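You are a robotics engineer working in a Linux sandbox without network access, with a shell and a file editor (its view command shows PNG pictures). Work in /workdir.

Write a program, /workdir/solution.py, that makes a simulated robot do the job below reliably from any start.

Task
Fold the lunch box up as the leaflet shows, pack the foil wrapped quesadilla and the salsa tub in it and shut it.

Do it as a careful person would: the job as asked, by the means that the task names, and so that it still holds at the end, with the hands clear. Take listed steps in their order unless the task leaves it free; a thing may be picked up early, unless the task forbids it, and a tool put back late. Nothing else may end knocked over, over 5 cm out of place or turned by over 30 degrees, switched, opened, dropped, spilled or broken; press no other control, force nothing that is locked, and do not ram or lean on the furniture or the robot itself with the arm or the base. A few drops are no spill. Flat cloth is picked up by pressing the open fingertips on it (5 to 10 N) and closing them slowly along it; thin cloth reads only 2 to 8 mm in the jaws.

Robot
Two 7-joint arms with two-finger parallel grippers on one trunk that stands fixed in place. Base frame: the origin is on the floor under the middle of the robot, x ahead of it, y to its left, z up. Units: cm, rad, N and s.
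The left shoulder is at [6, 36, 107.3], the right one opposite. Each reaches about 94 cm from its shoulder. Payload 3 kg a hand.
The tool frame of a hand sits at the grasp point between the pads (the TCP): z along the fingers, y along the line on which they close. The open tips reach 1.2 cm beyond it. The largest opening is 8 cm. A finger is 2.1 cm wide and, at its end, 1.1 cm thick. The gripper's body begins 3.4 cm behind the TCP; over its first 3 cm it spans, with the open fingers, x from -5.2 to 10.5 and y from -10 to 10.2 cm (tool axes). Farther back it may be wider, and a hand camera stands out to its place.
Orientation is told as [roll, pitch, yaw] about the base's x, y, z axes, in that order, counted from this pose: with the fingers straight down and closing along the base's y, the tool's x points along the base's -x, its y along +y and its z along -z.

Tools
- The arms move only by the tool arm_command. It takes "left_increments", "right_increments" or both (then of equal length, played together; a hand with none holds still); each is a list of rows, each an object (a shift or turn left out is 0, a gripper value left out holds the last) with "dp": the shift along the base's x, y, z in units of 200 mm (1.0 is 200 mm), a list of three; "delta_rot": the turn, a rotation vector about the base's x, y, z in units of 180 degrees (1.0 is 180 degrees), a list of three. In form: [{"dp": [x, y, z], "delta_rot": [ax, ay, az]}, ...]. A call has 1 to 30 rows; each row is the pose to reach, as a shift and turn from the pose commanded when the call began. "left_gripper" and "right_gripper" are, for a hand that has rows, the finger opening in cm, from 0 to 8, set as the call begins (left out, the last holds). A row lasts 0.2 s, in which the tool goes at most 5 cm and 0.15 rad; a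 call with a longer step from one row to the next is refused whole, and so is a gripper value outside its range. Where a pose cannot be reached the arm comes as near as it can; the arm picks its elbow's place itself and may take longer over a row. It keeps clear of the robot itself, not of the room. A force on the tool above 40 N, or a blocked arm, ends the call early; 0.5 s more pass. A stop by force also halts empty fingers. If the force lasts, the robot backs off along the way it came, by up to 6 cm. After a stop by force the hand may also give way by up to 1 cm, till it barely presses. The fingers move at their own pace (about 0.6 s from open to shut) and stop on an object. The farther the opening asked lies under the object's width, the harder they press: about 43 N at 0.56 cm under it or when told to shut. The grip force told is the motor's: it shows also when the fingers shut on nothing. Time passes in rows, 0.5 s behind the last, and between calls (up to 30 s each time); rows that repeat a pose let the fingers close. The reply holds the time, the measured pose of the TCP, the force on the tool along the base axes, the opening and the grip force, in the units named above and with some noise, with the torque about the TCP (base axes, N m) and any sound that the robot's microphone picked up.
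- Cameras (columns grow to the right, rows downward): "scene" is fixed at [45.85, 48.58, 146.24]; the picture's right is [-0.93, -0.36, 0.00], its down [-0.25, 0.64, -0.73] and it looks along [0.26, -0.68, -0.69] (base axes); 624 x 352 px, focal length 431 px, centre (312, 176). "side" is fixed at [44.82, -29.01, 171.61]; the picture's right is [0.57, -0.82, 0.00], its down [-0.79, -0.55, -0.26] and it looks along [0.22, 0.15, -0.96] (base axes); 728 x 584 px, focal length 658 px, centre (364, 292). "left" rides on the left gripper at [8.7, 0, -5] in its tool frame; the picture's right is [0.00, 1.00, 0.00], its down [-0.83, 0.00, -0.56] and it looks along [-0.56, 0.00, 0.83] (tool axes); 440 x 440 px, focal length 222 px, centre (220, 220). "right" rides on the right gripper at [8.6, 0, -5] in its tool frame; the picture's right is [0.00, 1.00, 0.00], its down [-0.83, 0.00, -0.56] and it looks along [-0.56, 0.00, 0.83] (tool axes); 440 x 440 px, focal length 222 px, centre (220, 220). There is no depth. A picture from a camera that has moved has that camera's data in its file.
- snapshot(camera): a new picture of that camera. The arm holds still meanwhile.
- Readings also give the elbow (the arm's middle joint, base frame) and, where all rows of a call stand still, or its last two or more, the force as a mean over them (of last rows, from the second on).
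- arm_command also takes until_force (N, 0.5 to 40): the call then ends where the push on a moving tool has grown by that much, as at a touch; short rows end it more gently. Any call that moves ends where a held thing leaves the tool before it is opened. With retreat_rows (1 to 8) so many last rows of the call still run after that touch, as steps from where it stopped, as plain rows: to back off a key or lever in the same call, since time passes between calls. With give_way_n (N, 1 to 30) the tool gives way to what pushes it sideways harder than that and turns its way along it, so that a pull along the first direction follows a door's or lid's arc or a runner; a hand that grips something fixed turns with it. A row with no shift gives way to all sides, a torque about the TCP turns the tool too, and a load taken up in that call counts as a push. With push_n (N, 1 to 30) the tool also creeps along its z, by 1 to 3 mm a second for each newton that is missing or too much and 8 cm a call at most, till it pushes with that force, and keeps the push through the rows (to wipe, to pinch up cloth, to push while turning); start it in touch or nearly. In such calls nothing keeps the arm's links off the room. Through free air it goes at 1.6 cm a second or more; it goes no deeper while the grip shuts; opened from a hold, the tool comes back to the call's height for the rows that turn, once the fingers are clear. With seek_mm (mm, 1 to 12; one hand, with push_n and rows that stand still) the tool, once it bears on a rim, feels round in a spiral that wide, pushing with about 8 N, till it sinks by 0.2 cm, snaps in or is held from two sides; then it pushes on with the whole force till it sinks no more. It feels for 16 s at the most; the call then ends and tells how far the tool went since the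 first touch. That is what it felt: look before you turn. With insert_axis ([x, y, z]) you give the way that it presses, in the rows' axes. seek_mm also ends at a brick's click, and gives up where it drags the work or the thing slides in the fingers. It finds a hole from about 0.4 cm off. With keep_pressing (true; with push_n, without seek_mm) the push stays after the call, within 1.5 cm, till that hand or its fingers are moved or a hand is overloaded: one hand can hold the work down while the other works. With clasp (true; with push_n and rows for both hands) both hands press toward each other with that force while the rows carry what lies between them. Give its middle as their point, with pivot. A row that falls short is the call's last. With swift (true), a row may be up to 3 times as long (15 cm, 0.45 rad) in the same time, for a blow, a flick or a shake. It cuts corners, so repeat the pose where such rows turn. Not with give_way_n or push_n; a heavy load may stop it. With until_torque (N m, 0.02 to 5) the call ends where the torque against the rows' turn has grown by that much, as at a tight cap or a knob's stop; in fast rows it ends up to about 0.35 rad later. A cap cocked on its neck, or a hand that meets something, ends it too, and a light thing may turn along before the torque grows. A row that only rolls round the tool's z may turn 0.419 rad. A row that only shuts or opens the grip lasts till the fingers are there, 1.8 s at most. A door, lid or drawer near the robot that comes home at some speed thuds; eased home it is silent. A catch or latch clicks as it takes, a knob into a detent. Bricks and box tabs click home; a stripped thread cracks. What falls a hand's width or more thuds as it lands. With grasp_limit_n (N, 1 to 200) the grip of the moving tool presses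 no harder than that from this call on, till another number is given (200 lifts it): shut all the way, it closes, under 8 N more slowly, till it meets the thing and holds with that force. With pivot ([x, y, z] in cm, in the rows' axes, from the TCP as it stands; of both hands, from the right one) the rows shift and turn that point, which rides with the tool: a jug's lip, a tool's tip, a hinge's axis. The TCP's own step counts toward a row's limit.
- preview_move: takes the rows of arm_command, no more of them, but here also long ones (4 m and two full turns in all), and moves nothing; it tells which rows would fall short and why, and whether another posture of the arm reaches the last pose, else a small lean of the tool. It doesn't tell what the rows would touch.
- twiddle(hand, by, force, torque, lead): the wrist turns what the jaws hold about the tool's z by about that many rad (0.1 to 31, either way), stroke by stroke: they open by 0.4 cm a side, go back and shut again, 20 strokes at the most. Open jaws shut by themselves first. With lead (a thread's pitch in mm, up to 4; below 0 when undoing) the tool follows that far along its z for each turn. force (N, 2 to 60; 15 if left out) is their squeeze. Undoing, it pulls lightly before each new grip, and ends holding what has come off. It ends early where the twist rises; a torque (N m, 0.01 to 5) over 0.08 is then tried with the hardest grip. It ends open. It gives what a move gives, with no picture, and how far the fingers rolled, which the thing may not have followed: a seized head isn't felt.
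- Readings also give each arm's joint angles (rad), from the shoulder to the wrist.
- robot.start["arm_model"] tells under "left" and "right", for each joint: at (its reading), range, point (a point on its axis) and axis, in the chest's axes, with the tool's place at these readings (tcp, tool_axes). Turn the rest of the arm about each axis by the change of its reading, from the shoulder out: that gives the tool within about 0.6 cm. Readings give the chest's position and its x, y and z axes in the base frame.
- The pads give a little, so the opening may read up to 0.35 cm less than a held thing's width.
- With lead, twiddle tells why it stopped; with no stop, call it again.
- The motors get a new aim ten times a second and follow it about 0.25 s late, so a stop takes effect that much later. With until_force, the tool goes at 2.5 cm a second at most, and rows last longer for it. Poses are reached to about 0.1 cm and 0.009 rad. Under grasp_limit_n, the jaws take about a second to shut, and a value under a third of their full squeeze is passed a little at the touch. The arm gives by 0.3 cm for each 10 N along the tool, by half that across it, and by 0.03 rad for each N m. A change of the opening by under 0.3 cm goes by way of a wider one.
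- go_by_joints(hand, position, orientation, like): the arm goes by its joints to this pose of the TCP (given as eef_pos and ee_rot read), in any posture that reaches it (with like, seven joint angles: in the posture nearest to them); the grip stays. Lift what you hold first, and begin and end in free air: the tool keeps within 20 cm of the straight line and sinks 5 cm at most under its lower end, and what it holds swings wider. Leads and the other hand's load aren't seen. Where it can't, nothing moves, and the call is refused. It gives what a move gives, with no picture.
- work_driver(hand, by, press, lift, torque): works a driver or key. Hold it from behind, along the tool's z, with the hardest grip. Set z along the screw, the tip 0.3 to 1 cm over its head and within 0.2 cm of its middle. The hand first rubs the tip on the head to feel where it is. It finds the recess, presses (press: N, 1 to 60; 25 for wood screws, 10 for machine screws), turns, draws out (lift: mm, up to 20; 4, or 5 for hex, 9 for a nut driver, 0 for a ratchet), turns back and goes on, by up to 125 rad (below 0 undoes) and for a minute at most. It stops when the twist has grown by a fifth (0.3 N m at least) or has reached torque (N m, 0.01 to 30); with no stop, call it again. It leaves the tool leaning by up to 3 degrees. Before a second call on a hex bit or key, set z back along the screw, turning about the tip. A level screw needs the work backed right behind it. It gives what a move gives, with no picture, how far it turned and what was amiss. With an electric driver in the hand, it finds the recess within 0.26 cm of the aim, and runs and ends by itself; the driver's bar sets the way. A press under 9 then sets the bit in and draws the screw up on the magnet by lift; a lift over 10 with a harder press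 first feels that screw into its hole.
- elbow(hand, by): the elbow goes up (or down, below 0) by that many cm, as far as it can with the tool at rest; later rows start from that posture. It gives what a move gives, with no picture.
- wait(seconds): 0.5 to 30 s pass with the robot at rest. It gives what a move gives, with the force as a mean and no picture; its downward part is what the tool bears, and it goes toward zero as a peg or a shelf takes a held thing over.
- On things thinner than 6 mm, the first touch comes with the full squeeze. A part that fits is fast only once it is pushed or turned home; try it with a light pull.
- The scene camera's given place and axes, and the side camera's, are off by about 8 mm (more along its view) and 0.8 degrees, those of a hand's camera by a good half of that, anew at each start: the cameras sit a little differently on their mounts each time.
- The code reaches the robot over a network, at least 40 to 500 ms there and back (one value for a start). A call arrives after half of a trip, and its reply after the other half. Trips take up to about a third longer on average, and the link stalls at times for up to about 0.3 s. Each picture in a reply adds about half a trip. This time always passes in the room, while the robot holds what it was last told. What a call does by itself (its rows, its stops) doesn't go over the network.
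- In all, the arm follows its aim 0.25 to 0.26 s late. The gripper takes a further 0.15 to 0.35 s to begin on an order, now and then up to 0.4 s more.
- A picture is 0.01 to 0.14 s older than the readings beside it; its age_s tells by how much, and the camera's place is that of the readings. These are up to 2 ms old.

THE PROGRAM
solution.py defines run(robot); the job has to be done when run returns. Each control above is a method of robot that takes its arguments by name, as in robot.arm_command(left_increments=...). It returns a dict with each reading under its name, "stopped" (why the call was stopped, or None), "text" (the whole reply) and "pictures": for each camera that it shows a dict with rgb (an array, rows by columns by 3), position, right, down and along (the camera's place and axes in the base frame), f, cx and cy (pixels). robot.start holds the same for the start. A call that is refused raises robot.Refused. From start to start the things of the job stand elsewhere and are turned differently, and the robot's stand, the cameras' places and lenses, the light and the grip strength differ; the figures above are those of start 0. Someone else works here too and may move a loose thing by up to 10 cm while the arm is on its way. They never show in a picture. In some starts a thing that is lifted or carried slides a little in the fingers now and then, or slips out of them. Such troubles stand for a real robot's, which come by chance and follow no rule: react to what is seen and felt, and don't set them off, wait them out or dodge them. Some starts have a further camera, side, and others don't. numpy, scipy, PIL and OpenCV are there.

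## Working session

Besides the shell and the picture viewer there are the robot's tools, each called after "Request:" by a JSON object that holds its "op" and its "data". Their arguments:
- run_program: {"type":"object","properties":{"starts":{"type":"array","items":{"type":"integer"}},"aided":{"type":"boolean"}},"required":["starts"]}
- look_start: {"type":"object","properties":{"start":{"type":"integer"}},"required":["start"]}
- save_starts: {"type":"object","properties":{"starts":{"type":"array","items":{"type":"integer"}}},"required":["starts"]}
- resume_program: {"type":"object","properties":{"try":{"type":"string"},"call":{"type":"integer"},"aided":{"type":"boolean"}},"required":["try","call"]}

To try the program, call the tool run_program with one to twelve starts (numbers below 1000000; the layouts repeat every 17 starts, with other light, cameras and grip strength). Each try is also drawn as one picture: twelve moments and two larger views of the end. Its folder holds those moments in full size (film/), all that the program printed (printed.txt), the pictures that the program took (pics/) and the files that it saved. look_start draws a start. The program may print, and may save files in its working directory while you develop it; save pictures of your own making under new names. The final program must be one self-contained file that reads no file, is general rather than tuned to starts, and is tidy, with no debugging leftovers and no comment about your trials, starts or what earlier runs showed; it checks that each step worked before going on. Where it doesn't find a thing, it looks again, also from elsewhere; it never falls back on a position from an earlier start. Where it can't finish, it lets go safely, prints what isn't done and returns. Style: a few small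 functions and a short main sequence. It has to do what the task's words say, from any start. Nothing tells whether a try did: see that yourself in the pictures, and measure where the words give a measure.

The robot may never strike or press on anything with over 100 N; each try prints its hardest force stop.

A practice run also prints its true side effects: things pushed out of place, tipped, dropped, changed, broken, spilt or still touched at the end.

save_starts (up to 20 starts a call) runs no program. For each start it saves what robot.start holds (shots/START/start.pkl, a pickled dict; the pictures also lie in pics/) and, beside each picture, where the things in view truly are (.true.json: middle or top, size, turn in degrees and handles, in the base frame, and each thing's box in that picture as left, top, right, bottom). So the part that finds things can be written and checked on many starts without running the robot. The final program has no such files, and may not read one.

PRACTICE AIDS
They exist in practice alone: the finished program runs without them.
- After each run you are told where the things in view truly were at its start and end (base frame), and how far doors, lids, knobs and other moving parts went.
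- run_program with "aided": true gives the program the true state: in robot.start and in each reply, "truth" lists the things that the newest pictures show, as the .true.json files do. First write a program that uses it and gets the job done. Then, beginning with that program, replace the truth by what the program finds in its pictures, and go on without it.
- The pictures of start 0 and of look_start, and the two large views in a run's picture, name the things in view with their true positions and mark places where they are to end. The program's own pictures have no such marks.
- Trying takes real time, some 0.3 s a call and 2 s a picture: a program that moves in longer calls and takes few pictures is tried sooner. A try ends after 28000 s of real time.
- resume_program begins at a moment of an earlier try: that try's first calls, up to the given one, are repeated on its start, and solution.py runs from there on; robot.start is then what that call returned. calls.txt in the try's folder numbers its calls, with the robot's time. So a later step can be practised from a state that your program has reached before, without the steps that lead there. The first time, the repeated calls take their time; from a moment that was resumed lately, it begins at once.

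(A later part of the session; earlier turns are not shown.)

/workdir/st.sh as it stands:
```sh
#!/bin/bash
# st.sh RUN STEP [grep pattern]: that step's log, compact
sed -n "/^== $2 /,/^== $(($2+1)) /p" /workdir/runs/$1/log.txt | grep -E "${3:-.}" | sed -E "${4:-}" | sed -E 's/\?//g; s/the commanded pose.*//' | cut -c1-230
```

```bash
cd /workdir; ./st.sh 094_start36 3 | tail -100 | cut -c1-200
```

```text
[92] raise_front:11 l[6.1 -6.6 4.0] F[-0.4 1.2 5.1] g0.27 r[11.6 8.5 2.3] F[0.4 -0.1 -0.2] g8.00 | FW=70 @37.7,-8.5,-92
[93] raise_front:11 l[6.1 -6.6 4.0] F[-1.7 0.2 5.3] g0.26 r[11.6 8.7 1.8] F[1.4 -1.9 6.0] g8.02 | FW=71 @37.7,-8.5,-92
[94] raise_front:11 l[6.1 -6.6 4.0] F[-0.3 1.7 6.1] g0.26 r[11.7 8.7 1.7] F[0.7 -2.6 10.6] g8.01 | FW=71 @37.7,-8.5,-92
[95] raise_front:11 l[6.1 -6.6 4.0] F[-0.7 1.6 5.2] g0.26 r[11.7 8.7 1.7] F[-0.3 -3.2 15.1] g8.01 | FW=71 @37.7,-8.5,-92
[96] raise_front:11 l[6.1 -6.6 4.0] F[-0.5 2.0 5.4] g0.26 r[11.7 8.7 1.7] F[-0.9 -3.0 13.2] g8.01 | FW=71 @37.7,-8.5,-92
[97] raise_front:12 l[6.2 -6.4 7.4] F[0.9 -1.6 1.9] g0.26 r[11.6 8.4 1.8] F[1.7 0.5 12.2] g7.98 | BW=19 FW=50 ROW=2 @38.1,-8.7,-92 tilt19
[98] raise_front:13 l[6.1 -6.5 7.3] F[-0.1 0.4 0.3] g0.26 r[11.5 7.9 2.9] F[0.7 0.3 0.6] g8.00 | BW=19 FW=50 @38.3,-8.7,-92 tilt19
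[99] raise_front:14 r[11.5 20.3 15.7] F[0.1 -0.2 -0.5] g8.00 | BW=19 FW=50 @38.3,-8.7,-92 tilt19
[100] raise_front:15 l[6.1 -4.3 4.6] F[-0.0 -0.5 1.7] g0.28 r[11.6 20.7 15.6] F[-0.1 -0.8 -0.6] g8.00 | BW=21 FW=101 @37.9,-8.5,-92 tilt2
[101] raise_front:17 l[6.1 -6.6 4.5] F[-1.5 0.2 0.8] g0.28 | BW=22 FW=69 @38.0,-8.5,-92 tilt2
[102] release:2 l[6.0 -6.6 4.5] F[-0.4 -1.1 0.8] g2.48 | BW=22 FW=56 @38.0,-8.5,-92 tilt2
[103] release:2 l[7.0 -8.9 11.2] F[0.4 0.8 -0.3] g2.48 | BW=22 FW=55 @38.1,-8.5,-92 tilt13
[104] raise_front:20 l[7.0 -9.2 11.2] F[-0.7 0.5 0.3] g2.48 r[11.8 20.2 24.5] F[0.2 -0.3 -0.3] g8.00 | BW=22 FW=55 @38.4,-8.5,-92 tilt21
[105] raise_front:20 r[14.9 6.1 24.2] F[-0.4 0.2 0.3] g8.00 | BW=22 FW=55 @38.4,-8.5,-92 tilt21
[106] raise_front:20 | BW=22 FW=55 @38.4,-8.5,-92 tilt21
   FIT raise_front:20 lunch box q=0.75 err [-0.07 -0.31 -0.02] -0.1 prior [ 0.19 -0.54] front 45/55 back -0/22
   FAILED check:2 the walls did not take their creases
[107] clear_hands:7 l[7.0 -9.3 11.2] F[0.1 0.1 -0.3] g4.97 | BW=22 FW=55 @38.4,-8.5,-92 tilt21
[108] clear_hands:8 l[7.0 -9.1 12.2] F[-0.2 -0.4 -1.1] g4.97 | BW=22 FW=55 @38.4,-8.5,-92 tilt21
[109] clear_hands:9 l[7.9 -11.1 17.6] F[0.7 -0.1 -0.6] g4.97 | BW=22 FW=55 @38.4,-8.5,-92 tilt21
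[110] clear_hands:10 l[8.1 -10.9 23.8] F[-0.2 0.0 0.6] g4.97 | BW=22 FW=55 @38.4,-8.5,-92 tilt21
[111] clear_hands:7 | BW=22 FW=55 @38.4,-8.5,-92 tilt21
[112] clear_hands:8 r[15.0 6.2 25.2] F[-0.2 -0.1 0.0] g8.00 | BW=22 FW=55 @38.4,-8.5,-92 tilt21
[113] clear_hands:9 r[15.0 6.0 31.2] F[-0.5 -0.2 0.2] g8.00 | BW=22 FW=55 @38.4,-8.5,-92 tilt21
[114] clear_hands:10 | BW=22 FW=55 @38.4,-8.5,-92 tilt21
[115] survey:5 l[7.9 -10.8 29.1] F[-0.3 -0.2 -0.8] g4.97 r[15.0 6.1 31.2] F[0.6 -0.2 0.0] g8.00 | BW=22 FW=55 @38.4,-8.5,-92 tilt21
[116] survey:5 l[7.9 -10.8 29.1] F[-0.6 0.2 -0.2] g7.96 | BW=22 FW=55 @38.4,-8.5,-92 tilt21
[117] survey:5 l[17.9 11.0 29.2] F[-0.0 -0.9 -0.5] g7.96 | BW=22 FW=55 @38.4,-8.5,-92 tilt21
[118] survey:5 r[20.1 12.3 29.2] F[0.4 1.0 -1.2] g8.00 | BW=22 FW=55 @38.4,-8.5,-92 tilt21
[119] survey:8 l[17.9 10.9 29.2] F[-0.4 -0.5 -0.6] g7.96 r[20.1 12.3 29.2] F[0.2 0.3 -0.3] g8.00 | BW=22 FW=55 @38.4,-8.5,-92 tilt21
[120] survey:10 | BW=22 FW=55 @38.4,-8.5,-92 tilt21
[121] survey:10 | BW=22 FW=55 @38.4,-8.5,-92 tilt21
[122] survey:8 l[18.0 11.0 29.3] F[0.6 -0.1 -0.1] g7.96 | BW=22 FW=55 @38.4,-8.5,-92 tilt21
[123] survey:10 | BW=22 FW=55 @38.4,-8.5,-92 tilt21
[124] survey:10 | BW=22 FW=55 @38.4,-8.5,-92 tilt21
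[125] survey:8 l[17.9 10.9 29.2] F[0.1 -0.5 -0.6] g7.96 r[20.0 12.3 29.2] F[-0.0 0.7 0.9] g8.00 | BW=22 FW=55 @38.4,-8.5,-92 tilt21
[126] survey:10 | BW=22 FW=55 @38.4,-8.5,-92 tilt21
[127] survey:10 | BW=22 FW=55 @38.4,-8.5,-92 tilt21
[128] survey:8 l[18.0 11.0 29.1] F[0.0 0.0 -0.2] g7.96 | BW=22 FW=55 @38.4,-8.5,-92 tilt21
[129] survey:10 | BW=22 FW=55 @38.4,-8.5,-92 tilt21
[130] survey:10 | BW=22 FW=55 @38.4,-8.5,-92 tilt21
   FIT recover lunch box True [ 0.07 -0.35 -0.02] 0 front 49/55 back 0/22 lid -0/-0 left side 10/0 right side 9/1
   FIT recover:9 quesadilla q=0.97 err [ 0.1   0.05 -0.02] -0.7 prior [0.2 0. ]
   FIT recover:9 salsa tub q=0.96 err [ 0.01  0.04 -0.02] -6.2 prior [0.11 0.09]
[131] bring_to_edge:4 l[15.1 5.1 24.2] F[0.7 0.6 0.4] g7.96 r[20.0 12.3 29.2] F[0.0 -0.5 -0.2] g8.00 | BW=22 FW=55 @38.4,-8.5,-92 tilt21
[132] bring_to_edge:4 r[14.8 6.1 24.2] F[0.5 0.6 0.8] g8.00 | BW=22 FW=55 @38.4,-8.5,-92 tilt21
[133] bring_to_edge:5 | BW=22 FW=55 @38.4,-8.5,-92 tilt21
[134] bring_to_edge:5 | BW=22 FW=55 @38.4,-8.5,-92 tilt21
   FIT bring_to_edge:5 lunch box q=0.73 err [ 0.03 -0.37 -0.02] -0.1 prior [-0.09 -0.4 ] front 57/55 back 0/22
[135] lift_front:9 l[15.2 5.0 24.2] F[0.2 0.2 -0.2] g6.95 r[14.9 6.2 24.2] F[-0.6 -0.4 0.1] g8.00 | BW=22 FW=55 @38.4,-8.5,-92 tilt21
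[136] lift_front:9 l[6.3 -11.1 11.5] F[-0.8 0.4 0.1] g6.95 | BW=22 FW=55 @38.4,-8.5,-92 tilt21
[137] lift_front:9 l[5.8 -12.1 5.4] F[0.0 0.1 0.1] g6.95 r[14.6 5.9 24.2] F[0.0 -0.3 -0.5] g8.00 | BW=21 FW=55 @39.1,-8.6,-94 tilt10
[138] lift_front:10 l[5.7 -12.2 5.5] F[-0.7 0.2 -0.7] g6.95 r[5.8 4.9 9.3] F[-0.2 -0.0 0.2] g8.00 | BW=21 FW=55 @39.2,-8.6,-95 tilt9
[139] lift_front:10 r[5.7 4.6 5.3] F[-0.3 0.3 0.4] g8.00 | BW=21 FW=55 @39.3,-8.6,-95 tilt8
[140] lift_front:11 r[5.6 4.8 2.1] F[-0.9 -1.3 3.9] g8.00 | BW=12 FW=57 @39.4,-8.6,-96 tilt6
[141] lift_front:11 r[5.7 4.9 2.1] F[-1.3 -0.5 2.5] g8.00 | BW=11 FW=57 @39.4,-8.6,-96 tilt5
[142] lift_front:12 l[4.7 -14.2 1.0] F[-0.3 -0.7 1.0] g6.95 r[5.1 0.2 2.0] F[-0.4 0.1 0.4] g8.00 | BW=16 FW=30 @44.6,-9.8,-103
[143] lift_front:13 r[5.2 0.2 1.5] F[-0.1 -2.2 15.3] g8.00 | BW=16 FW=30 @44.6,-9.8,-103
[144] lift_front:13 r[5.2 0.2 1.5] F[-0.2 0.5 24.3] g8.00 | BW=16 FW=30 @44.6,-9.8,-103
[145] lift_front:17 l[4.7 -12.2 4.5] F[1.1 -9.2 -2.3] g6.81 r[5.2 0.3 1.6] F[-0.8 5.9 24.6] g7.99 | BW=16 FW=63 ROW=2 @45.1,-9.9,-106 tilt2
[146] lift_front:19 l[4.4 -12.7 4.4] F[-0.4 0.0 0.6] g4.51 r[5.3 0.3 1.6] F[0.4 3.3 22.9] g7.99 | BW=16 FW=54 @45.0,-9.8,-106
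[147] lift_front:19 l[4.0 -13.9 4.0] F[0.3 -0.2 -0.4] g2.01 r[5.3 0.3 1.6] F[0.6 4.7 23.2] g7.99 | BW=16 FW=54 @45.0,-9.8,-106
[148] lift_front:19 l[3.8 -14.7 3.9] F[-0.3 -0.1 -0.1] g0.01 r[5.3 0.3 1.6] F[0.2 4.3 23.3] g7.98 | BW=16 FW=54 @45.0,-9.8,-106
   FAILED check:2 the front wall is not in the fingers
[149] clear_hands:7 r[5.3 0.3 1.6] F[0.7 4.2 22.8] g7.98 | BW=16 FW=54 @45.0,-9.8,-106
[150] clear_hands:8 l[3.8 -14.6 4.8] F[-1.0 -1.1 0.1] g0.01 r[5.3 0.3 1.6] F[0.4 4.1 22.7] g7.98 | BW=16 FW=54 @45.0,-9.8,-106
[151] clear_hands:9 l[4.3 -16.6 10.4] F[0.9 -0.2 0.3] g0.01 r[5.3 0.3 1.6] F[-0.7 4.2 23.8] g7.98 | BW=16 FW=54 @45.0,-9.8,-106
[152] clear_hands:10 l[4.3 -16.4 23.9] F[0.1 -0.2 0.4] g0.01 r[5.3 0.3 1.6] F[0.7 4.4 21.5] g7.98 | BW=16 FW=54 @45.0,-9.8,-106
[153] clear_hands:7 r[5.3 0.3 1.6] F[-0.3 3.0 23.3] g7.98 | BW=16 FW=54 @45.0,-9.8,-106
[154] clear_hands:8 l[4.3 -16.2 23.8] F[0.1 0.4 0.3] g0.01 r[5.5 0.1 1.7] F[-1.0 -0.3 -0.5] g8.03 | BW=17 FW=54 @44.9,-9.8,-106
[155] clear_hands:9 r[6.2 0.3 7.5] F[0.8 -0.1 -0.1] g8.03 | BW=17 FW=54 @44.9,-9.8,-106
[156] clear_hands:10 r[5.9 0.2 15.5] F[1.0 0.3 -0.8] g8.03 | BW=17 FW=54 @44.9,-9.8,-106
   STOP stopped in row 4 (right hand): the arm was blocked (forearm on something outside); 
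   FAILED check:2 stopped in row 4 (right hand): the arm was blocked (forearm on something outside); 
[157] clear_hands:7 r[5.8 0.2 15.6] F[0.7 0.5 0.1] g8.03 | BW=17 FW=54 @44.9,-9.8,-106
   NOTE the right forearm leant on something, up to 19 N
[158] clear_hands:8 l[4.2 -16.1 24.8] F[0.9 -0.8 -0.2] g0.01 | BW=17 FW=54 @44.9,-9.8,-106
   NOTE the right forearm leant on something, up to 13 N
[159] clear_hands:9 l[4.5 -18.1 30.5] F[-0.4 -0.4 -0.2] g0.01 | BW=17 FW=54 @44.9,-9.8,-106
   NOTE the right forearm leant on something, up to 20 N
[160] clear_hands:10 | BW=17 FW=54 @44.9,-9.8,-106
   NOTE the right forearm leant on something, up to 11 N
[161] clear_hands:7 | BW=17 FW=54 @44.9,-9.8,-106
   NOTE the right forearm leant on something, up to 12 N
[162] clear_hands:8 l[4.5 -18.1 30.4] F[0.4 0.6 -0.3] g0.01 r[5.7 0.1 15.8] F[-0.4 0.6 -0.2] g8.03 | BW=17 FW=54 @44.9,-9.8,-106
   STOP stopped in row 2 (right hand): the arm was blocked (forearm on something outside); 
   FAILED check:2 stopped in row 2 (right hand): the arm was blocked (forearm on something outside); 
[163] clear_hands:7 | BW=17 FW=54 @44.9,-9.8,-106
   NOTE the right forearm leant on something, up to 14 N hardest press of base, trunk or arm so far: 35 N
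[164] clear_hands:8 l[4.7 -18.2 31.5] F[0.2 0.2 0.2] g0.01 | BW=17 FW=54 @44.9,-9.8,-106
   NOTE the right forearm leant on something, up to 13 N hardest press of base, trunk or arm so far: 35 N
[165] clear_hands:9 l[5.0 -20.1 37.0] F[0.6 -0.9 0.1] g0.01 | BW=17 FW=54 @44.9,-9.8,-106
   NOTE the right forearm leant on something, up to 19 N hardest press of base, trunk or arm so far: 35 N
[166] clear_hands:10 l[5.0 -20.0 37.0] F[0.5 -0.1 0.3] g0.01 | BW=17 FW=54 @44.9,-9.8,-106
   NOTE the right forearm leant on something, up to 13 N hardest press of base, trunk or arm so far: 35 N
[167] clear_hands:7 | BW=17 FW=54 @44.9,-9.8,-106
   NOTE the right forearm leant on something, up to 13 N hardest press of base, trunk or arm so far: 35 N
[168] clear_hands:8 r[5.6 0.0 16.0] F[-0.4 0.3 0.4] g8.03 | BW=17 FW=54 @44.9,-9.8,-106
   STOP stopped in row 2 (right hand): the arm was blocked (forearm on something outside); 
   FAILED check:2 stopped in row 2 (right hand): the arm was blocked (forearm on something outside); 
```

```bash
cd /workdir; ./st.sh 094_start41 3 | sed -n 1,200p | grep -E "raise_front|release|FIT|FAILED|lift_front:1[79]" | cut -c1-190; ls runs/094_start36 runs/094_start36/film runs/094_start36/pics | head -120
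```

```text
== 3 raise_front t 71.6
   FIT bring_to_edge:5 lunch box q=0.97 err [-0.03 -0.    0.  ] 0.3 prior [-0.12 -0.08]
   FIT bring_to_edge:5 lunch box q=0.86 err [-0.08 -0.03  0.  ] -0.1 prior [-0.2   0.11]
[72] lift_front:17 l[6.2 -4.4 4.7] F[-1.2 -6.2 1.2] g7.07 r[5.9 5.4 1.6] F[-0.9 3.2 23.0] g7.93 | FW=59 @33.4,-8.6,-90
[73] lift_front:19 l[6.2 -5.3 4.5] F[0.0 -3.7 0.0] g4.52 r[5.9 5.4 1.6] F[-0.6 2.6 23.2] g7.93 | FW=63 @33.4,-8.6,-90
[74] lift_front:19 l[6.2 -6.4 4.0] F[-2.3 -2.8 -0.3] g2.07 r[5.9 5.4 1.6] F[-0.8 2.9 22.9] g7.93 | FW=63 @33.4,-8.6,-90
[75] lift_front:19 l[6.2 -6.7 3.9] F[-3.0 5.3 3.4] g0.26 r[5.9 5.3 1.5] F[-1.2 1.4 23.7] g7.93 | FW=70 @33.3,-8.6,-89
[76] raise_front:9 l[6.4 -6.5 3.9] F[-1.3 1.4 6.0] g0.26 r[6.2 5.3 2.4] F[-0.7 0.1 1.2] g7.94 | FW=70 @33.1,-8.6,-88
[77] raise_front:10 l[6.3 -6.6 3.9] F[0.1 0.7 7.6] g0.25 r[11.4 8.3 3.0] F[-0.2 0.5 -0.5] g7.94 | FW=70 @33.1,-8.5,-88
[78] raise_front:11 l[6.3 -6.6 3.9] F[-1.5 1.9 5.2] g0.25 r[11.4 8.3 2.2] F[-0.1 -0.3 0.5] g7.94 | FW=70 @33.1,-8.5,-88
[79] raise_front:11 l[6.3 -6.6 3.9] F[-0.9 0.6 6.5] g0.25 r[11.5 8.5 2.3] F[-0.4 -0.5 -0.4] g7.94 | FW=70 @33.1,-8.5,-88
[80] raise_front:11 l[6.3 -6.6 3.9] F[-0.3 1.9 6.6] g0.25 r[11.5 8.5 1.8] F[0.4 -4.1 8.7] g7.94 | FW=70 @33.1,-8.5,-88
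[81] raise_front:11 l[6.3 -6.6 3.9] F[-0.9 1.7 6.3] g0.25 r[11.5 8.5 1.7] F[2.3 -5.7 12.5] g7.94 | FW=71 @33.1,-8.5,-88
[82] raise_front:11 l[6.3 -6.6 3.9] F[-1.2 0.7 5.6] g0.25 r[11.5 8.5 1.7] F[0.7 -3.1 14.8] g7.95 | FW=71 @33.1,-8.5,-88
[83] raise_front:11 l[6.3 -6.6 3.9] F[-0.8 0.9 6.5] g0.25 r[11.5 8.4 1.8] F[0.2 -0.6 10.1] g7.98 | FW=71 @33.1,-8.5,-88
[84] raise_front:12 l[6.3 -6.3 7.5] F[-0.2 -0.8 1.3] g0.25 r[11.5 8.1 1.8] F[-0.9 2.1 7.7] g7.96 | BW=20 FW=49 @33.5,-8.5,-88 tilt20
[85] raise_front:13 r[11.6 7.8 3.0] F[0.4 0.8 -0.7] g7.96 | BW=20 FW=49 @33.5,-8.5,-88 tilt20
[86] raise_front:14 r[11.5 20.2 15.5] F[-0.4 -0.3 -0.1] g7.96 | BW=20 FW=48 @33.6,-8.5,-88 tilt20
[87] raise_front:15 l[6.2 -4.3 4.6] F[0.1 0.0 0.6] g0.28 r[11.6 20.5 15.4] F[0.4 0.3 -0.4] g7.96 | BW=22 FW=100 @33.3,-8.4,-88 tilt3
[88] raise_front:17 l[6.2 -6.5 4.7] F[-0.3 0.4 1.3] g0.26 | BW=22 FW=68 @33.3,-8.5,-88 tilt4
[89] release:2 l[6.2 -6.5 4.6] F[0.4 0.4 -0.6] g2.47 | BW=22 FW=56 @33.3,-8.5,-88 tilt3
[90] release:2 l[7.2 -8.8 11.3] F[-0.7 -0.4 -0.6] g2.46 | BW=22 FW=54 @33.4,-8.5,-88 tilt13
[91] raise_front:20 r[11.3 20.2 24.4] F[-0.8 0.4 0.4] g7.96 | BW=22 FW=54 @33.7,-8.5,-88 tilt22
[92] raise_front:20 r[15.4 9.8 24.2] F[-0.7 -0.2 0.0] g7.96 | BW=22 FW=54 @33.7,-8.5,-88 tilt22
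[93] raise_front:20 | BW=22 FW=54 @33.7,-8.5,-88 tilt22
   FIT raise_front:20 lunch box q=0.66 err [-0.09 -0.36  0.  ] -0.4 prior [-0.01 -0.53] front 47/54 back -0/22
   FAILED check:2 the walls did not take their creases
   FIT recover lunch box True [-0.02 -0.4   0.  ] 0 front 47/54 back 0/22 lid -0/-0 left side 2/0 right side 1/1
   FIT recover:9 quesadilla q=0.96 err [-0.08 -0.08  0.  ] 0.3 prior [-0.3 -0.1]
   FIT recover:9 salsa tub q=0.93 err [-0.19 -0.02  0.  ] 162.1 prior [-0.28 -0.22]
   FIT bring_to_edge:5 lunch box q=0.66 err [-0.01 -0.39  0.  ] -0.4 prior [-0.12 -0.5 ] front 47/54 back -0/22
   FIT bring_to_edge:5 lunch box q=0.90 err [-0.05 -0.04  0.  ] -0.4 prior [0.  0.1] front 50/54 back 17/22
[149] lift_front:17 l[5.8 -4.7 4.7] F[-0.4 -0.9 -0.4] g7.03 r[5.9 5.2 1.6] F[0.6 -1.2 26.0] g7.97 | FW=57 @33.3,-9.0,-94
[150] lift_front:19 l[5.6 -5.8 4.5] F[0.0 0.2 0.5] g4.55 r[5.9 5.2 1.6] F[0.7 -0.6 27.3] g7.97 | FW=58 @33.3,-9.0,-94
[151] lift_front:19 l[5.6 -7.0 4.2] F[0.1 0.1 0.1] g2.06 r[5.9 5.2 1.6] F[1.0 -0.0 27.4] g7.97 | FW=58 @33.3,-9.0,-94
[152] lift_front:19 l[5.6 -7.0 4.2] F[-1.2 8.6 7.6] g0.38 r[5.9 5.2 1.6] F[-1.4 -2.3 27.4] g7.97 | FW=66 @33.1,-9.0,-93
[153] raise_front:9 l[5.6 -6.9 4.3] F[-2.1 2.8 10.8] g0.29 r[6.5 5.2 2.4] F[0.6 0.3 0.3] g7.96 | BW=7 FW=69 @32.9,-8.8,-91 tilt1
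[154] raise_front:10 l[5.6 -6.8 4.3] F[-1.1 3.5 10.7] g0.28 r[11.7 8.2 3.0] F[0.4 0.1 0.3] g7.96 | BW=7 FW=69 @32.9,-8.7,-90 tilt1
[155] raise_front:11 l[5.6 -6.8 4.3] F[-3.1 1.4 10.8] g0.28 r[11.6 8.3 2.3] F[0.4 0.9 0.5] g7.95 | BW=6 FW=69 @32.9,-8.7,-90
[156] raise_front:11 l[5.6 -6.7 4.3] F[-1.5 2.6 11.8] g0.28 r[11.8 8.5 2.3] F[0.0 0.1 0.1] g7.96 | BW=6 FW=69 @32.8,-8.7,-90
[157] raise_front:11 l[5.5 -6.8 4.3] F[-2.3 2.6 10.3] g0.28 r[11.7 8.6 1.8] F[-1.0 -2.8 11.3] g7.95 | FW=70 @32.8,-8.7,-91
[158] raise_front:11 l[5.5 -6.8 4.3] F[-0.9 3.1 10.8] g0.28 r[11.7 8.6 1.8] F[-0.4 -0.0 9.8] g7.95 | FW=70 @32.8,-8.7,-91
[159] raise_front:11 l[5.5 -6.8 4.3] F[-1.0 2.7 10.0] g0.28 r[11.7 8.6 1.7] F[0.7 -1.3 14.6] g7.94 | FW=70 @32.8,-8.7,-91
[160] raise_front:12 l[5.5 -6.6 7.5] F[-1.6 -1.0 0.6] g0.26 r[11.7 8.3 1.7] F[1.0 -0.9 14.3] g7.94 | BW=18 FW=51 @33.2,-8.7,-91 tilt18
[161] raise_front:13 r[11.9 7.8 2.9] F[-0.5 0.4 -0.2] g7.95 | BW=17 FW=51 @33.3,-8.6,-90 tilt17
[162] raise_front:14 l[5.6 -6.7 7.4] F[0.3 -0.4 -0.1] g0.23 r[12.0 20.2 15.5] F[-0.2 -0.3 -0.6] g7.95 | BW=18 FW=52 @33.3,-8.6,-90 tilt17
[163] raise_front:15 l[5.5 -4.2 4.7] F[0.2 0.8 1.4] g0.26 r[12.5 20.5 15.4] F[-0.3 -0.2 -0.2] g7.95 | BW=20 FW=102 @32.8,-8.4,-89 tilt1
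[164] raise_front:17 l[5.6 -6.6 4.7] F[-0.1 -0.0 -0.3] g0.26 | BW=21 FW=70 @33.0,-8.5,-89 tilt2
[165] release:2 l[5.5 -6.8 4.7] F[-0.1 -0.6 0.5] g2.48 | BW=21 FW=56 @33.0,-8.5,-90 tilt2
[166] release:2 l[6.5 -9.0 11.2] F[0.6 0.0 -0.4] g2.48 | BW=21 FW=55 @33.0,-8.5,-90
[167] raise_front:20 r[11.9 20.3 24.2] F[0.6 -0.6 1.0] g7.95 | BW=21 FW=55 @33.0,-8.5,-90
[168] raise_front:20 r[15.6 11.0 24.2] F[-0.3 0.4 -0.2] g7.95 | BW=21 FW=55 @33.0,-8.5,-90
[169] raise_front:20 | BW=21 FW=55 @33.0,-8.5,-90
   FIT raise_front:20 lunch box q=0.91 err [-0.09  0.03  0.  ] 0.4 prior [ 0.65 -0.24] front 49/55 back 21/21
runs/094_start36:
calls.txt
film
film.png
fit016_lunc.pkl
fit024_lunc.pkl
fit024_ques.pkl
fit024_sals.pkl
fit028_ques.pkl
fit041_ques.pkl
fit046_lunc.pkl
fit060_lunc.pkl
fit072_lunc.pkl
fit106_lunc.pkl
fit130_lunc.pkl
fit130_ques.pkl
fit130_sals.pkl
fit134_lunc.pkl
log.txt
look006.pkl
look007.pkl
look009.pkl
look010.pkl
look012.pkl
look013.pkl
look015.pkl
look016.pkl
look024.pkl
look028.pkl
look032.pkl
look041.pkl
look045.pkl
look046.pkl
look059.pkl
look060.pkl
look071.pkl
look072.pkl
look106.pkl
look120.pkl
look121.pkl
look123.pkl
look124.pkl
look126.pkl
look127.pkl
look129.pkl
look130.pkl
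look133.pkl
look134.pkl
pics
printed.txt
solution.py
state00.txt
state01.txt
state02.txt
state03.txt

runs/094_start36/film:
00_0s.png
01_17s.png
02_42s.png
03_60s.png
04_81s.png
05_104s.png
06_125s.png
07_148s.png
08_175s.png
09_207s.png
10_259s.png
11_298s.png

runs/094_start36/pics:
000_left.json
000_left.png
000_right.json
000_right.png
000_scene.json
000_scene.png
000_side.json
000_side.png
007_left.json
007_left.png
008_right.json
008_right.png
011_left.json
011_left.png
012_right.json
012_right.png
015_left.json
015_left.png
016_right.json
016_right.png
018_left.json
018_left.png
019_right.json
019_right.png
029_right.json
029_right.png
034_right.json
034_right.png
039_right.json
039_right.png
050_right.json
050_right.png
055_left.json
055_left.png
056_right.json
056_right.png
073_left.json
073_left.png
074_right.json
074_right.png
089_left.json
089_left.png
090_right.json
090_right.png
131_right.json
131_right.png
147_left.json
147_left.png
148_right.json
```

```bash
cd /workdir; for d in runs/094_start*; do echo $d; ./st.sh $(basename $d) 3 | grep -E "raise_front:(12|15|17|20)|release" | head -8 | sed -E 's/ F\[[^]]*\]//g; s/ r\[[^]]*\] g[0-9.]*//' | cut -c1-150; done
```

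```text
runs/094_start34
[127] raise_front:12 l[6.1 -6.5 7.7] g0.27 | BW=19 FW=49 @48.5,-8.9,-90 tilt20
[130] raise_front:15 l[6.0 -4.3 4.8] g0.27 | BW=21 FW=100 @48.1,-8.9,-90 tilt3
[131] raise_front:17 l[6.1 -6.5 4.8] g0.27 | BW=22 FW=68 @46.3,-8.9,-89 tilt3
[132] release:2 l[6.0 -6.7 4.7] g2.45 | BW=22 FW=56 @46.4,-8.9,-90 tilt3
[133] release:2 l[7.2 -8.9 11.3] g2.45 | BW=22 FW=54 @46.4,-8.9,-90 tilt1
[134] raise_front:20 | BW=22 FW=54 @46.4,-8.9,-90
[135] raise_front:20 | BW=22 FW=54 @46.4,-8.9,-90
[136] raise_front:20 | BW=22 FW=54 @46.4,-8.9,-90
runs/094_start36
[97] raise_front:12 l[6.2 -6.4 7.4] g0.26 | BW=19 FW=50 ROW=2 @38.1,-8.7,-92 tilt19
[100] raise_front:15 l[6.1 -4.3 4.6] g0.28 | BW=21 FW=101 @37.9,-8.5,-92 tilt2
[101] raise_front:17 l[6.1 -6.6 4.5] g0.28 | BW=22 FW=69 @38.0,-8.5,-92 tilt2
[102] release:2 l[6.0 -6.6 4.5] g2.48 | BW=22 FW=56 @38.0,-8.5,-92 tilt2
[103] release:2 l[7.0 -8.9 11.2] g2.48 | BW=22 FW=55 @38.1,-8.5,-92 tilt13
[104] raise_front:20 l[7.0 -9.2 11.2] g2.48 | BW=22 FW=55 @38.4,-8.5,-92 tilt21
[105] raise_front:20 | BW=22 FW=55 @38.4,-8.5,-92 tilt21
[106] raise_front:20 | BW=22 FW=55 @38.4,-8.5,-92 tilt21
runs/094_start37
[114] raise_front:12 l[6.0 -6.4 7.5] g0.28 | BW=19 FW=49 ROW=2 @43.1,-8.4,-89 tilt19
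[117] raise_front:15 l[5.8 -4.3 4.7] g0.28 | BW=22 FW=100 @42.7,-8.2,-89 tilt3
[118] raise_front:17 l[5.8 -6.7 4.7] g0.28 | BW=22 FW=68 @42.9,-8.2,-89 tilt3
[119] release:2 l[5.9 -6.7 4.5] g2.44 | BW=22 FW=56 @42.9,-8.2,-89 tilt2
[120] release:2 l[6.8 -8.7 11.1] g2.44 | BW=22 FW=54 @42.9,-8.2,-89
[121] raise_front:20 l[6.8 -8.7 11.1] g2.44 | BW=22 FW=54 @42.9,-8.2,-89
[122] raise_front:20 | BW=22 FW=54 @42.9,-8.2,-89
[123] raise_front:20 | BW=22 FW=54 @42.9,-8.2,-89
runs/094_start40
[114] raise_front:12 l[6.1 -6.5 7.4] g0.26 | BW=18 FW=50 @38.6,-9.1,-90 tilt18
[117] raise_front:15 l[6.0 -4.3 4.7] g0.26 | BW=20 FW=101 @38.2,-9.0,-89 tilt2
[118] raise_front:17 l[6.0 -6.5 4.6] g0.26 | BW=21 FW=70 @38.3,-9.0,-89 tilt2
[119] release:2 l[6.0 -6.7 4.6] g2.44 | BW=21 FW=57 @38.4,-9.0,-89 tilt2
[120] release:2 l[7.1 -8.9 11.3] g2.44 | BW=21 FW=55 @38.4,-9.0,-89
[121] raise_front:20 l[7.1 -8.8 11.3] g2.44 | BW=21 FW=55 @38.4,-9.0,-89
[122] raise_front:20 | BW=21 FW=55 @38.4,-9.0,-89
[123] raise_front:20 | BW=21 FW=55 @38.4,-9.0,-89
runs/094_start41
[84] raise_front:12 l[6.3 -6.3 7.5] g0.25 | BW=20 FW=49 @33.5,-8.5,-88 tilt20
[87] raise_front:15 l[6.2 -4.3 4.6] g0.28 | BW=22 FW=100 @33.3,-8.4,-88 tilt3
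[88] raise_front:17 l[6.2 -6.5 4.7] g0.26 | BW=22 FW=68 @33.3,-8.5,-88 tilt4
[89] release:2 l[6.2 -6.5 4.6] g2.47 | BW=22 FW=56 @33.3,-8.5,-88 tilt3
[90] release:2 l[7.2 -8.8 11.3] g2.46 | BW=22 FW=54 @33.4,-8.5,-88 tilt13
[91] raise_front:20 | BW=22 FW=54 @33.7,-8.5,-88 tilt22
[92] raise_front:20 | BW=22 FW=54 @33.7,-8.5,-88 tilt22
[93] raise_front:20 | BW=22 FW=54 @33.7,-8.5,-88 tilt22
runs/094_start42
[96] raise_front:12 l[5.9 -6.5 7.5] g0.27 | BW=18 FW=50 ROW=2 @38.3,-8.5,-93 tilt18
[99] raise_front:15 l[5.9 -4.2 4.7] g0.27 | BW=21 FW=101 @38.0,-8.4,-92 tilt1
[100] raise_front:17 l[5.9 -6.6 4.5] g0.27 | BW=22 FW=70 @38.1,-8.3,-92 tilt1
[101] release:2 l[5.8 -6.7 4.6] g2.44 | BW=22 FW=56 @38.2,-8.3,-92 tilt2
[102] release:2 l[6.9 -9.0 11.2] g2.44 | BW=22 FW=55 @38.2,-8.3,-92
[103] raise_front:20 l[6.9 -8.9 11.2] g2.44 | BW=22 FW=55 @38.2,-8.3,-92
[104] raise_front:20 | BW=22 FW=55 @38.2,-8.3,-92
[105] raise_front:20 | BW=22 FW=55 @38.2,-8.3,-92
runs/094_start43
[133] raise_front:12 l[6.0 -6.4 7.4] g0.28 | BW=19 FW=49 ROW=2 @38.1,-9.0,-90 tilt20
[136] raise_front:15 l[6.1 -4.3 4.7] g0.26 | BW=22 FW=100 @37.8,-8.9,-90 tilt3
[137] raise_front:17 l[6.1 -6.5 4.5] g0.26 | BW=23 FW=68 @37.9,-8.9,-90 tilt3
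[138] release:2 l[6.0 -6.5 4.5] g2.46 | BW=23 FW=56 @37.9,-8.9,-90 tilt3
[139] release:2 l[7.0 -8.6 11.2] g2.46 | BW=23 FW=54 @37.9,-8.9,-90
[140] raise_front:20 l[7.0 -8.6 11.1] g2.46 | BW=23 FW=54 @37.9,-8.9,-90
[141] raise_front:20 | BW=23 FW=54 @37.9,-8.9,-90
[142] raise_front:20 | BW=23 FW=54 @37.9,-8.9,-90
runs/094_start44
[110] raise_front:12 l[6.0 -6.5 7.5] g0.24 | BW=20 FW=48 @42.8,-8.6,-90 tilt20
[113] raise_front:15 l[6.0 -4.3 4.8] g0.24 | BW=21 FW=100 @42.4,-8.4,-89 tilt3
[114] raise_front:17 l[6.0 -6.6 4.7] g0.24 | BW=22 FW=68 @42.6,-8.5,-89 tilt3
[115] release:2 l[6.0 -6.7 4.7] g2.45 | BW=22 FW=56 @42.6,-8.6,-90 tilt3
[116] release:2 l[6.9 -8.8 11.3] g2.45 | BW=22 FW=54 @42.6,-8.6,-90
[117] raise_front:20 | BW=22 FW=54 @42.6,-8.6,-90
[118] raise_front:20 l[6.9 -8.8 11.2] g2.45 | BW=22 FW=54 @42.6,-8.6,-90
[119] raise_front:20 | BW=22 FW=54 @42.6,-8.6,-90
runs/094_start45
[107] raise_front:12 l[5.8 -6.5 7.5] g0.25 | BW=19 FW=50 ROW=2 @48.0,-8.6,-92 tilt19
[110] raise_front:15 l[5.8 -4.3 4.7] g0.25 | BW=21 FW=101 @47.8,-8.4,-91 tilt3
[111] raise_front:17 l[5.9 -6.6 4.7] g0.27 | BW=22 FW=69 @45.9,-8.5,-91 tilt3
[112] release:2 l[5.8 -6.8 4.7] g2.44 | BW=22 FW=56 @46.0,-8.5,-92 tilt3
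[113] release:2 l[6.8 -9.2 11.4] g2.44 | BW=22 FW=55 @45.9,-8.5,-92
[114] raise_front:20 | BW=22 FW=55 @45.9,-8.5,-92
[115] raise_front:20 l[6.8 -9.3 11.5] g2.44 | BW=22 FW=55 @45.9,-8.5,-92
[116] raise_front:20 | BW=22 FW=55 @45.9,-8.5,-92
runs/094_start46
[168] raise_front:12 l[6.2 -6.3 7.5] g0.27 | BW=21 FW=48 @37.5,-8.9,-91 tilt21
[171] raise_front:15 l[6.3 -4.3 4.7] g0.27 | BW=21 FW=99 @37.6,-8.8,-90 tilt4
[172] raise_front:17 l[6.2 -6.5 4.6] g0.27 | BW=21 FW=68 @37.4,-8.9,-91 tilt4
[173] release:2 l[6.2 -6.5 4.6] g2.49 | BW=22 FW=56 @37.4,-8.9,-91 tilt4
[174] release:2 l[7.2 -8.6 11.1] g2.49 | BW=22 FW=54 @37.4,-8.9,-91
[175] raise_front:20 | BW=22 FW=54 @37.4,-8.9,-91
[176] raise_front:20 | BW=22 FW=54 @37.4,-8.9,-91
[177] raise_front:20 | BW=22 FW=54 @37.4,-8.9,-91
runs/094_start47
[104] raise_front:12 l[6.0 -6.8 7.6] g0.28 | BW=17 FW=50 ROW=2 @47.8,-8.4,-93 tilt17
[107] raise_front:15 l[6.0 -4.1 4.8] g0.28 | BW=19 FW=103 @46.9,-8.3,-92
[108] raise_front:17 l[6.0 -6.7 4.7] g0.28 | BW=21 FW=71 @45.9,-8.2,-92
[109] release:2 l[5.9 -6.9 4.7] g2.46 | BW=21 FW=57 @46.0,-8.2,-93 tilt1
[110] release:2 l[6.4 -8.9 11.3] g2.46 | BW=21 FW=55 @46.0,-8.2,-93
[111] raise_front:20 l[6.4 -8.8 11.3] g2.46 | BW=21 FW=55 @46.0,-8.2,-93
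[112] raise_front:20 | BW=21 FW=55 @46.0,-8.2,-93
[113] raise_front:20 | BW=21 FW=55 @46.0,-8.2,-93
runs/094_start48
[126] raise_front:12 l[6.2 -6.4 7.6] g0.28 | BW=20 FW=49 @33.7,-9.1,-87 tilt20
[129] raise_front:15 l[6.1 -4.3 4.8] g0.23 | BW=21 FW=100 @33.4,-9.1,-87 tilt3
[130] raise_front:17 l[6.0 -6.5 4.7] g0.23 | BW=22 FW=68 @33.4,-9.1,-87 tilt3
[131] release:2 l[6.1 -6.6 4.7] g2.44 | BW=22 FW=56 @33.5,-9.2,-87 tilt3
[132] release:2 l[6.9 -8.6 11.0] g2.44 | BW=22 FW=54 @33.4,-9.1,-87
[133] raise_front:20 l[6.8 -8.6 11.0] g2.44 | BW=22 FW=54 @33.4,-9.1,-87
[134] raise_front:20 | BW=22 FW=54 @33.4,-9.1,-87
[135] raise_front:20 | BW=22 FW=54 @33.4,-9.1,-87
```

```bash
cd /workdir; ./st.sh 094_start43 13 | sed -E 's/\| BW.*@/| @/' | head -24 | cut -c1-200; echo; ./st.sh 094_start43 2 | sed -E 's/\| BW.*@/| @/' | head -30 | cut -c1-160; cat runs/094_start43/state13.txt | tr ',' '\n' | grep -A1 -E "right_end|'edge'" | head; grep -n "" runs/094_start43/calls.txt | sed -n 425,445p | cut -c1-220
```

```text
== 13 pack t 794.8
[390] pack:3 l[17.5 1.8 24.2] F[-0.3 -0.4 0.1] g2.49 | @48.4,-4.9,-90 Q(2.0,0.7,1.1) T[37.0, -40.5, 75.0]174
[391] pick:13 r[22.0 -2.7 14.0] F[-0.4 0.0 0.1] g5.06 | @48.4,-4.9,-90 Q(2.0,0.7,1.1) T[37.0, -40.5, 75.0]174
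[392] pick:13 r[22.0 -2.8 14.0] F[0.5 -0.4 -0.3] g7.37 | @48.4,-4.9,-90 Q(2.0,0.7,1.1) T[37.0, -40.5, 75.0]174
[393] pick:13 r[35.5 -11.6 14.0] F[-0.6 0.8 0.1] g7.37 | @48.4,-4.9,-90 Q(2.0,0.7,1.1) T[37.0, -40.5, 75.0]174
[394] pick:13 r[35.5 -11.4 11.0] F[0.2 0.5 0.8] g7.37 | @48.4,-4.9,-90 Q(2.0,0.7,1.1) T[37.0, -40.5, 75.0]174
[395] pick:14 | @48.4,-4.9,-90 Q(2.0,0.7,1.1) T[37.0, -40.5, 75.0]174
   FIT pick:14 salsa tub q=0.86 err [ 0.22 -0.05 -0.01] -174.0 prior [ 0.21 -0.08]
[396] pick:22 r[35.4 -11.4 4.0] F[-0.1 1.0 -1.0] g7.37 | @48.4,-4.9,-90 Q(2.0,0.7,1.1) T[35.8, -46.4, 75.0]173
[397] pick:22 r[35.6 -11.6 4.0] F[-1.3 -0.4 -0.2] g7.37 | @48.4,-4.9,-90 Q(2.0,0.7,1.1) T[35.3, -48.7, 75.0]172
[398] pick:23 r[35.6 -11.8 2.2] F[1.2 -0.4 0.0] g7.37 | @48.4,-4.9,-90 Q(2.0,0.7,1.1) T[35.3, -48.7, 75.0]172
[399] still_there:1 | @48.4,-4.9,-90 Q(2.0,0.7,1.1) T[35.3, -48.7, 75.0]172
[400] pick:13 r[35.7 -11.9 13.9] F[0.1 -0.3 -0.4] g7.37 | @48.4,-4.9,-90 Q(2.0,0.7,1.1) T[35.3, -48.7, 75.0]172
[401] pick:13 r[35.5 -11.6 14.0] F[-0.7 0.1 -0.2] g7.37 | @48.4,-4.9,-90 Q(2.0,0.7,1.1) T[35.3, -48.7, 75.0]172
[402] pick:13 r[35.6 -11.7 11.0] F[0.0 0.8 1.0] g7.37 | @48.4,-4.9,-90 Q(2.0,0.7,1.1) T[35.3, -48.7, 75.0]172
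[403] pick:14 | @48.4,-4.9,-90 Q(2.0,0.7,1.1) T[35.3, -48.7, 75.0]172
   FIT pick:14 salsa tub q=0.86 err [ 0.17 -0.07 -0.01] -172.0 prior [ 0.14 -0.28]
[404] pick:13 r[35.8 -11.7 14.0] F[-0.2 -0.8 -0.6] g7.37 | @48.4,-4.9,-90 Q(2.0,0.7,1.1) T[35.3, -48.7, 75.0]172
[405] pick:13 l[17.5 1.9 24.2] F[-0.1 -0.7 -0.6] g2.49 r[35.7 -13.3 14.0] F[0.8 -0.7 -0.2] g7.37 | @48.4,-4.9,-90 Q(2.0,0.7,1.1) T[35.3, -48.7, 75.0
[406] pick:13 l[17.4 1.8 24.2] F[-1.1 -0.6 -0.2] g2.49 r[35.7 -13.3 11.0] F[0.6 -0.0 -0.1] g7.37 | @48.4,-4.9,-90 Q(2.0,0.7,1.1) T[35.3, -48.7, 75.0
[407] pick:14 | @48.4,-4.9,-90 Q(2.0,0.7,1.1) T[35.3, -48.7, 75.0]172
   FAILED pick:14 the salsa tub is not in sight
[408] clear_hands:7 l[17.5 1.9 24.2] F[-0.5 0.2 -0.1] g4.97 | @48.4,-4.9,-90 Q(2.0,0.7,1.1) T[35.3, -48.7, 75.0]172
[409] clear_hands:8 l[17.5 1.9 25.2] F[0.6 -0.3 -0.3] g4.97 | @48.4,-4.9,-90 Q(2.0,0.7,1.1) T[35.3, -48.7, 75.0]172

== 2 set_aside t 42.4
[24] pick:13 r[-5.9 13.9 24.2] F[0.4 0.2 0.0] g7.40 |  @46.2,-4.6,165 Q[49.2, -40.2, 74.8]-174 T[39.8, -37.4, 75.0]174
[25] pick:13 r[-2.3 33.3 14.0] F[-0.8 -0.0 0.9] g7.40 |  @46.2,-4.6,165 Q[49.2, -40.2, 74.8]-174 T[39.8, -37.4, 75.0]174
[26] pick:13 r[-2.3 33.3 11.0] F[-0.0 -0.2 0.6] g7.40 |  @46.2,-4.6,165 Q[49.2, -40.2, 74.8]-174 T[39.8, -37.4, 75.0]174
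[27] pick:14 |  @46.2,-4.6,165 Q[49.2, -40.2, 74.8]-174 T[39.8, -37.4, 75.0]174
   FIT pick:14 salsa tub q=0.86 err [ 0.18 -0.01 -0.01] -173.5 prior [0.18 0.22]
[28] pick:22 r[-2.0 33.5 4.1] F[0.5 0.8 -0.6] g7.40 |  @46.2,-4.6,165 Q[49.2, -40.2, 74.8]-174 T[39.8, -37.4, 75.0]174
[29] pick:22 r[-2.2 33.3 4.0] F[0.0 0.6 0.4] g7.40 |  @46.2,-4.6,165 Q[49.2, -40.2, 74.8]-174 T[39.8, -37.4, 75.0]174
[30] pick:23 r[-2.2 33.2 2.2] F[0.1 -0.8 -0.7] g7.40 |  @46.2,-4.6,165 Q[49.2, -40.2, 74.8]-174 T[39.8, -37.4, 75.0]174
[31] still_there:1 |  @46.2,-4.6,165 Q[49.2, -40.2, 74.8]-174 T[39.8, -37.4, 75.0]174
[32] pick:24 r[-2.2 33.2 2.2] F[0.4 -0.3 0.3] g4.15 |  @46.2,-4.6,165 Q[49.2, -40.2, 74.8]-174 T[39.8, -37.2, 75.0]174
[33] pick:27 r[-2.2 33.2 5.1] F[-0.2 0.9 -0.9] g4.15 |  @46.2,-4.6,165 Q[49.2, -40.2, 74.8]-174 T[39.8, -37.2, 77.9]174
[34] lay_down:13 r[-0.3 36.9 5.2] F[0.5 -0.2 -0.8] g4.15 |  @46.2,-4.6,165 Q[49.2, -40.2, 74.8]-174 T[37.0, -40.3, 78.0]174
[35] lay_down:13 r[-0.2 37.0 4.2] F[0.1 -0.9 -0.7] g4.15 |  @46.2,-4.6,165 Q[49.2, -40.2, 74.8]-174 T[36.9, -40.4, 76.9]174
[36] put:3 r[-0.3 37.0 2.2] F[0.5 0.7 -0.8] g4.15 |  @46.2,-4.6,165 Q[49.2, -40.2, 74.8]-174 T[37.0, -40.5, 75.0]174
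   STOP stopped in row 6 (right hand): the force on the tool changed by as much as was asked; 
   FAILED check:2 stopped in row 6 (right hand): the force on the tool changed by as much as was asked; 
[37] put:5 r[-0.3 37.0 2.2] F[-0.6 0.0 0.2] g4.73 |  @46.2,-4.6,165 Q[49.2, -40.2, 74.8]-174 T[37.0, -40.5, 75.0]174
[38] put:7 r[-0.2 37.2 6.3] F[-0.3 0.6 -0.6] g4.73 |  @46.2,-4.6,165 Q[49.2, -40.2, 74.8]-174 T[37.0, -40.5, 75.0]174
[39] lay_down:15 r[-0.3 37.1 12.2] F[0.2 -0.5 -0.4] g4.73 |  @46.2,-4.6,165 Q[49.2, -40.2, 74.8]-174 T[37.0, -40.5, 75.0]174
[40] set_aside:5 |  @46.2,-4.6,165 Q[49.2, -40.2, 74.8]-174 T[37.0, -40.5, 75.0]174
   FIT set_aside:5 salsa tub q=0.86 err [ 0.18 -0.04 -0.01] -174.1 prior [ 0.21 -0.08]
== 3 raise_front t 72.0
 'edge': 30.20000000000002
 'right_end': -52.59999999999961
 'holder': None
425:425 846.7 s arm_command
426:426 847.9 s arm_command
427:427 850.1 s arm_command
428:428 851.4 s arm_command
429:429 852.9 s arm_command
430:430 854.0 s arm_command
431:431 855.4 s arm_command
432:432 856.7 s arm_command
```

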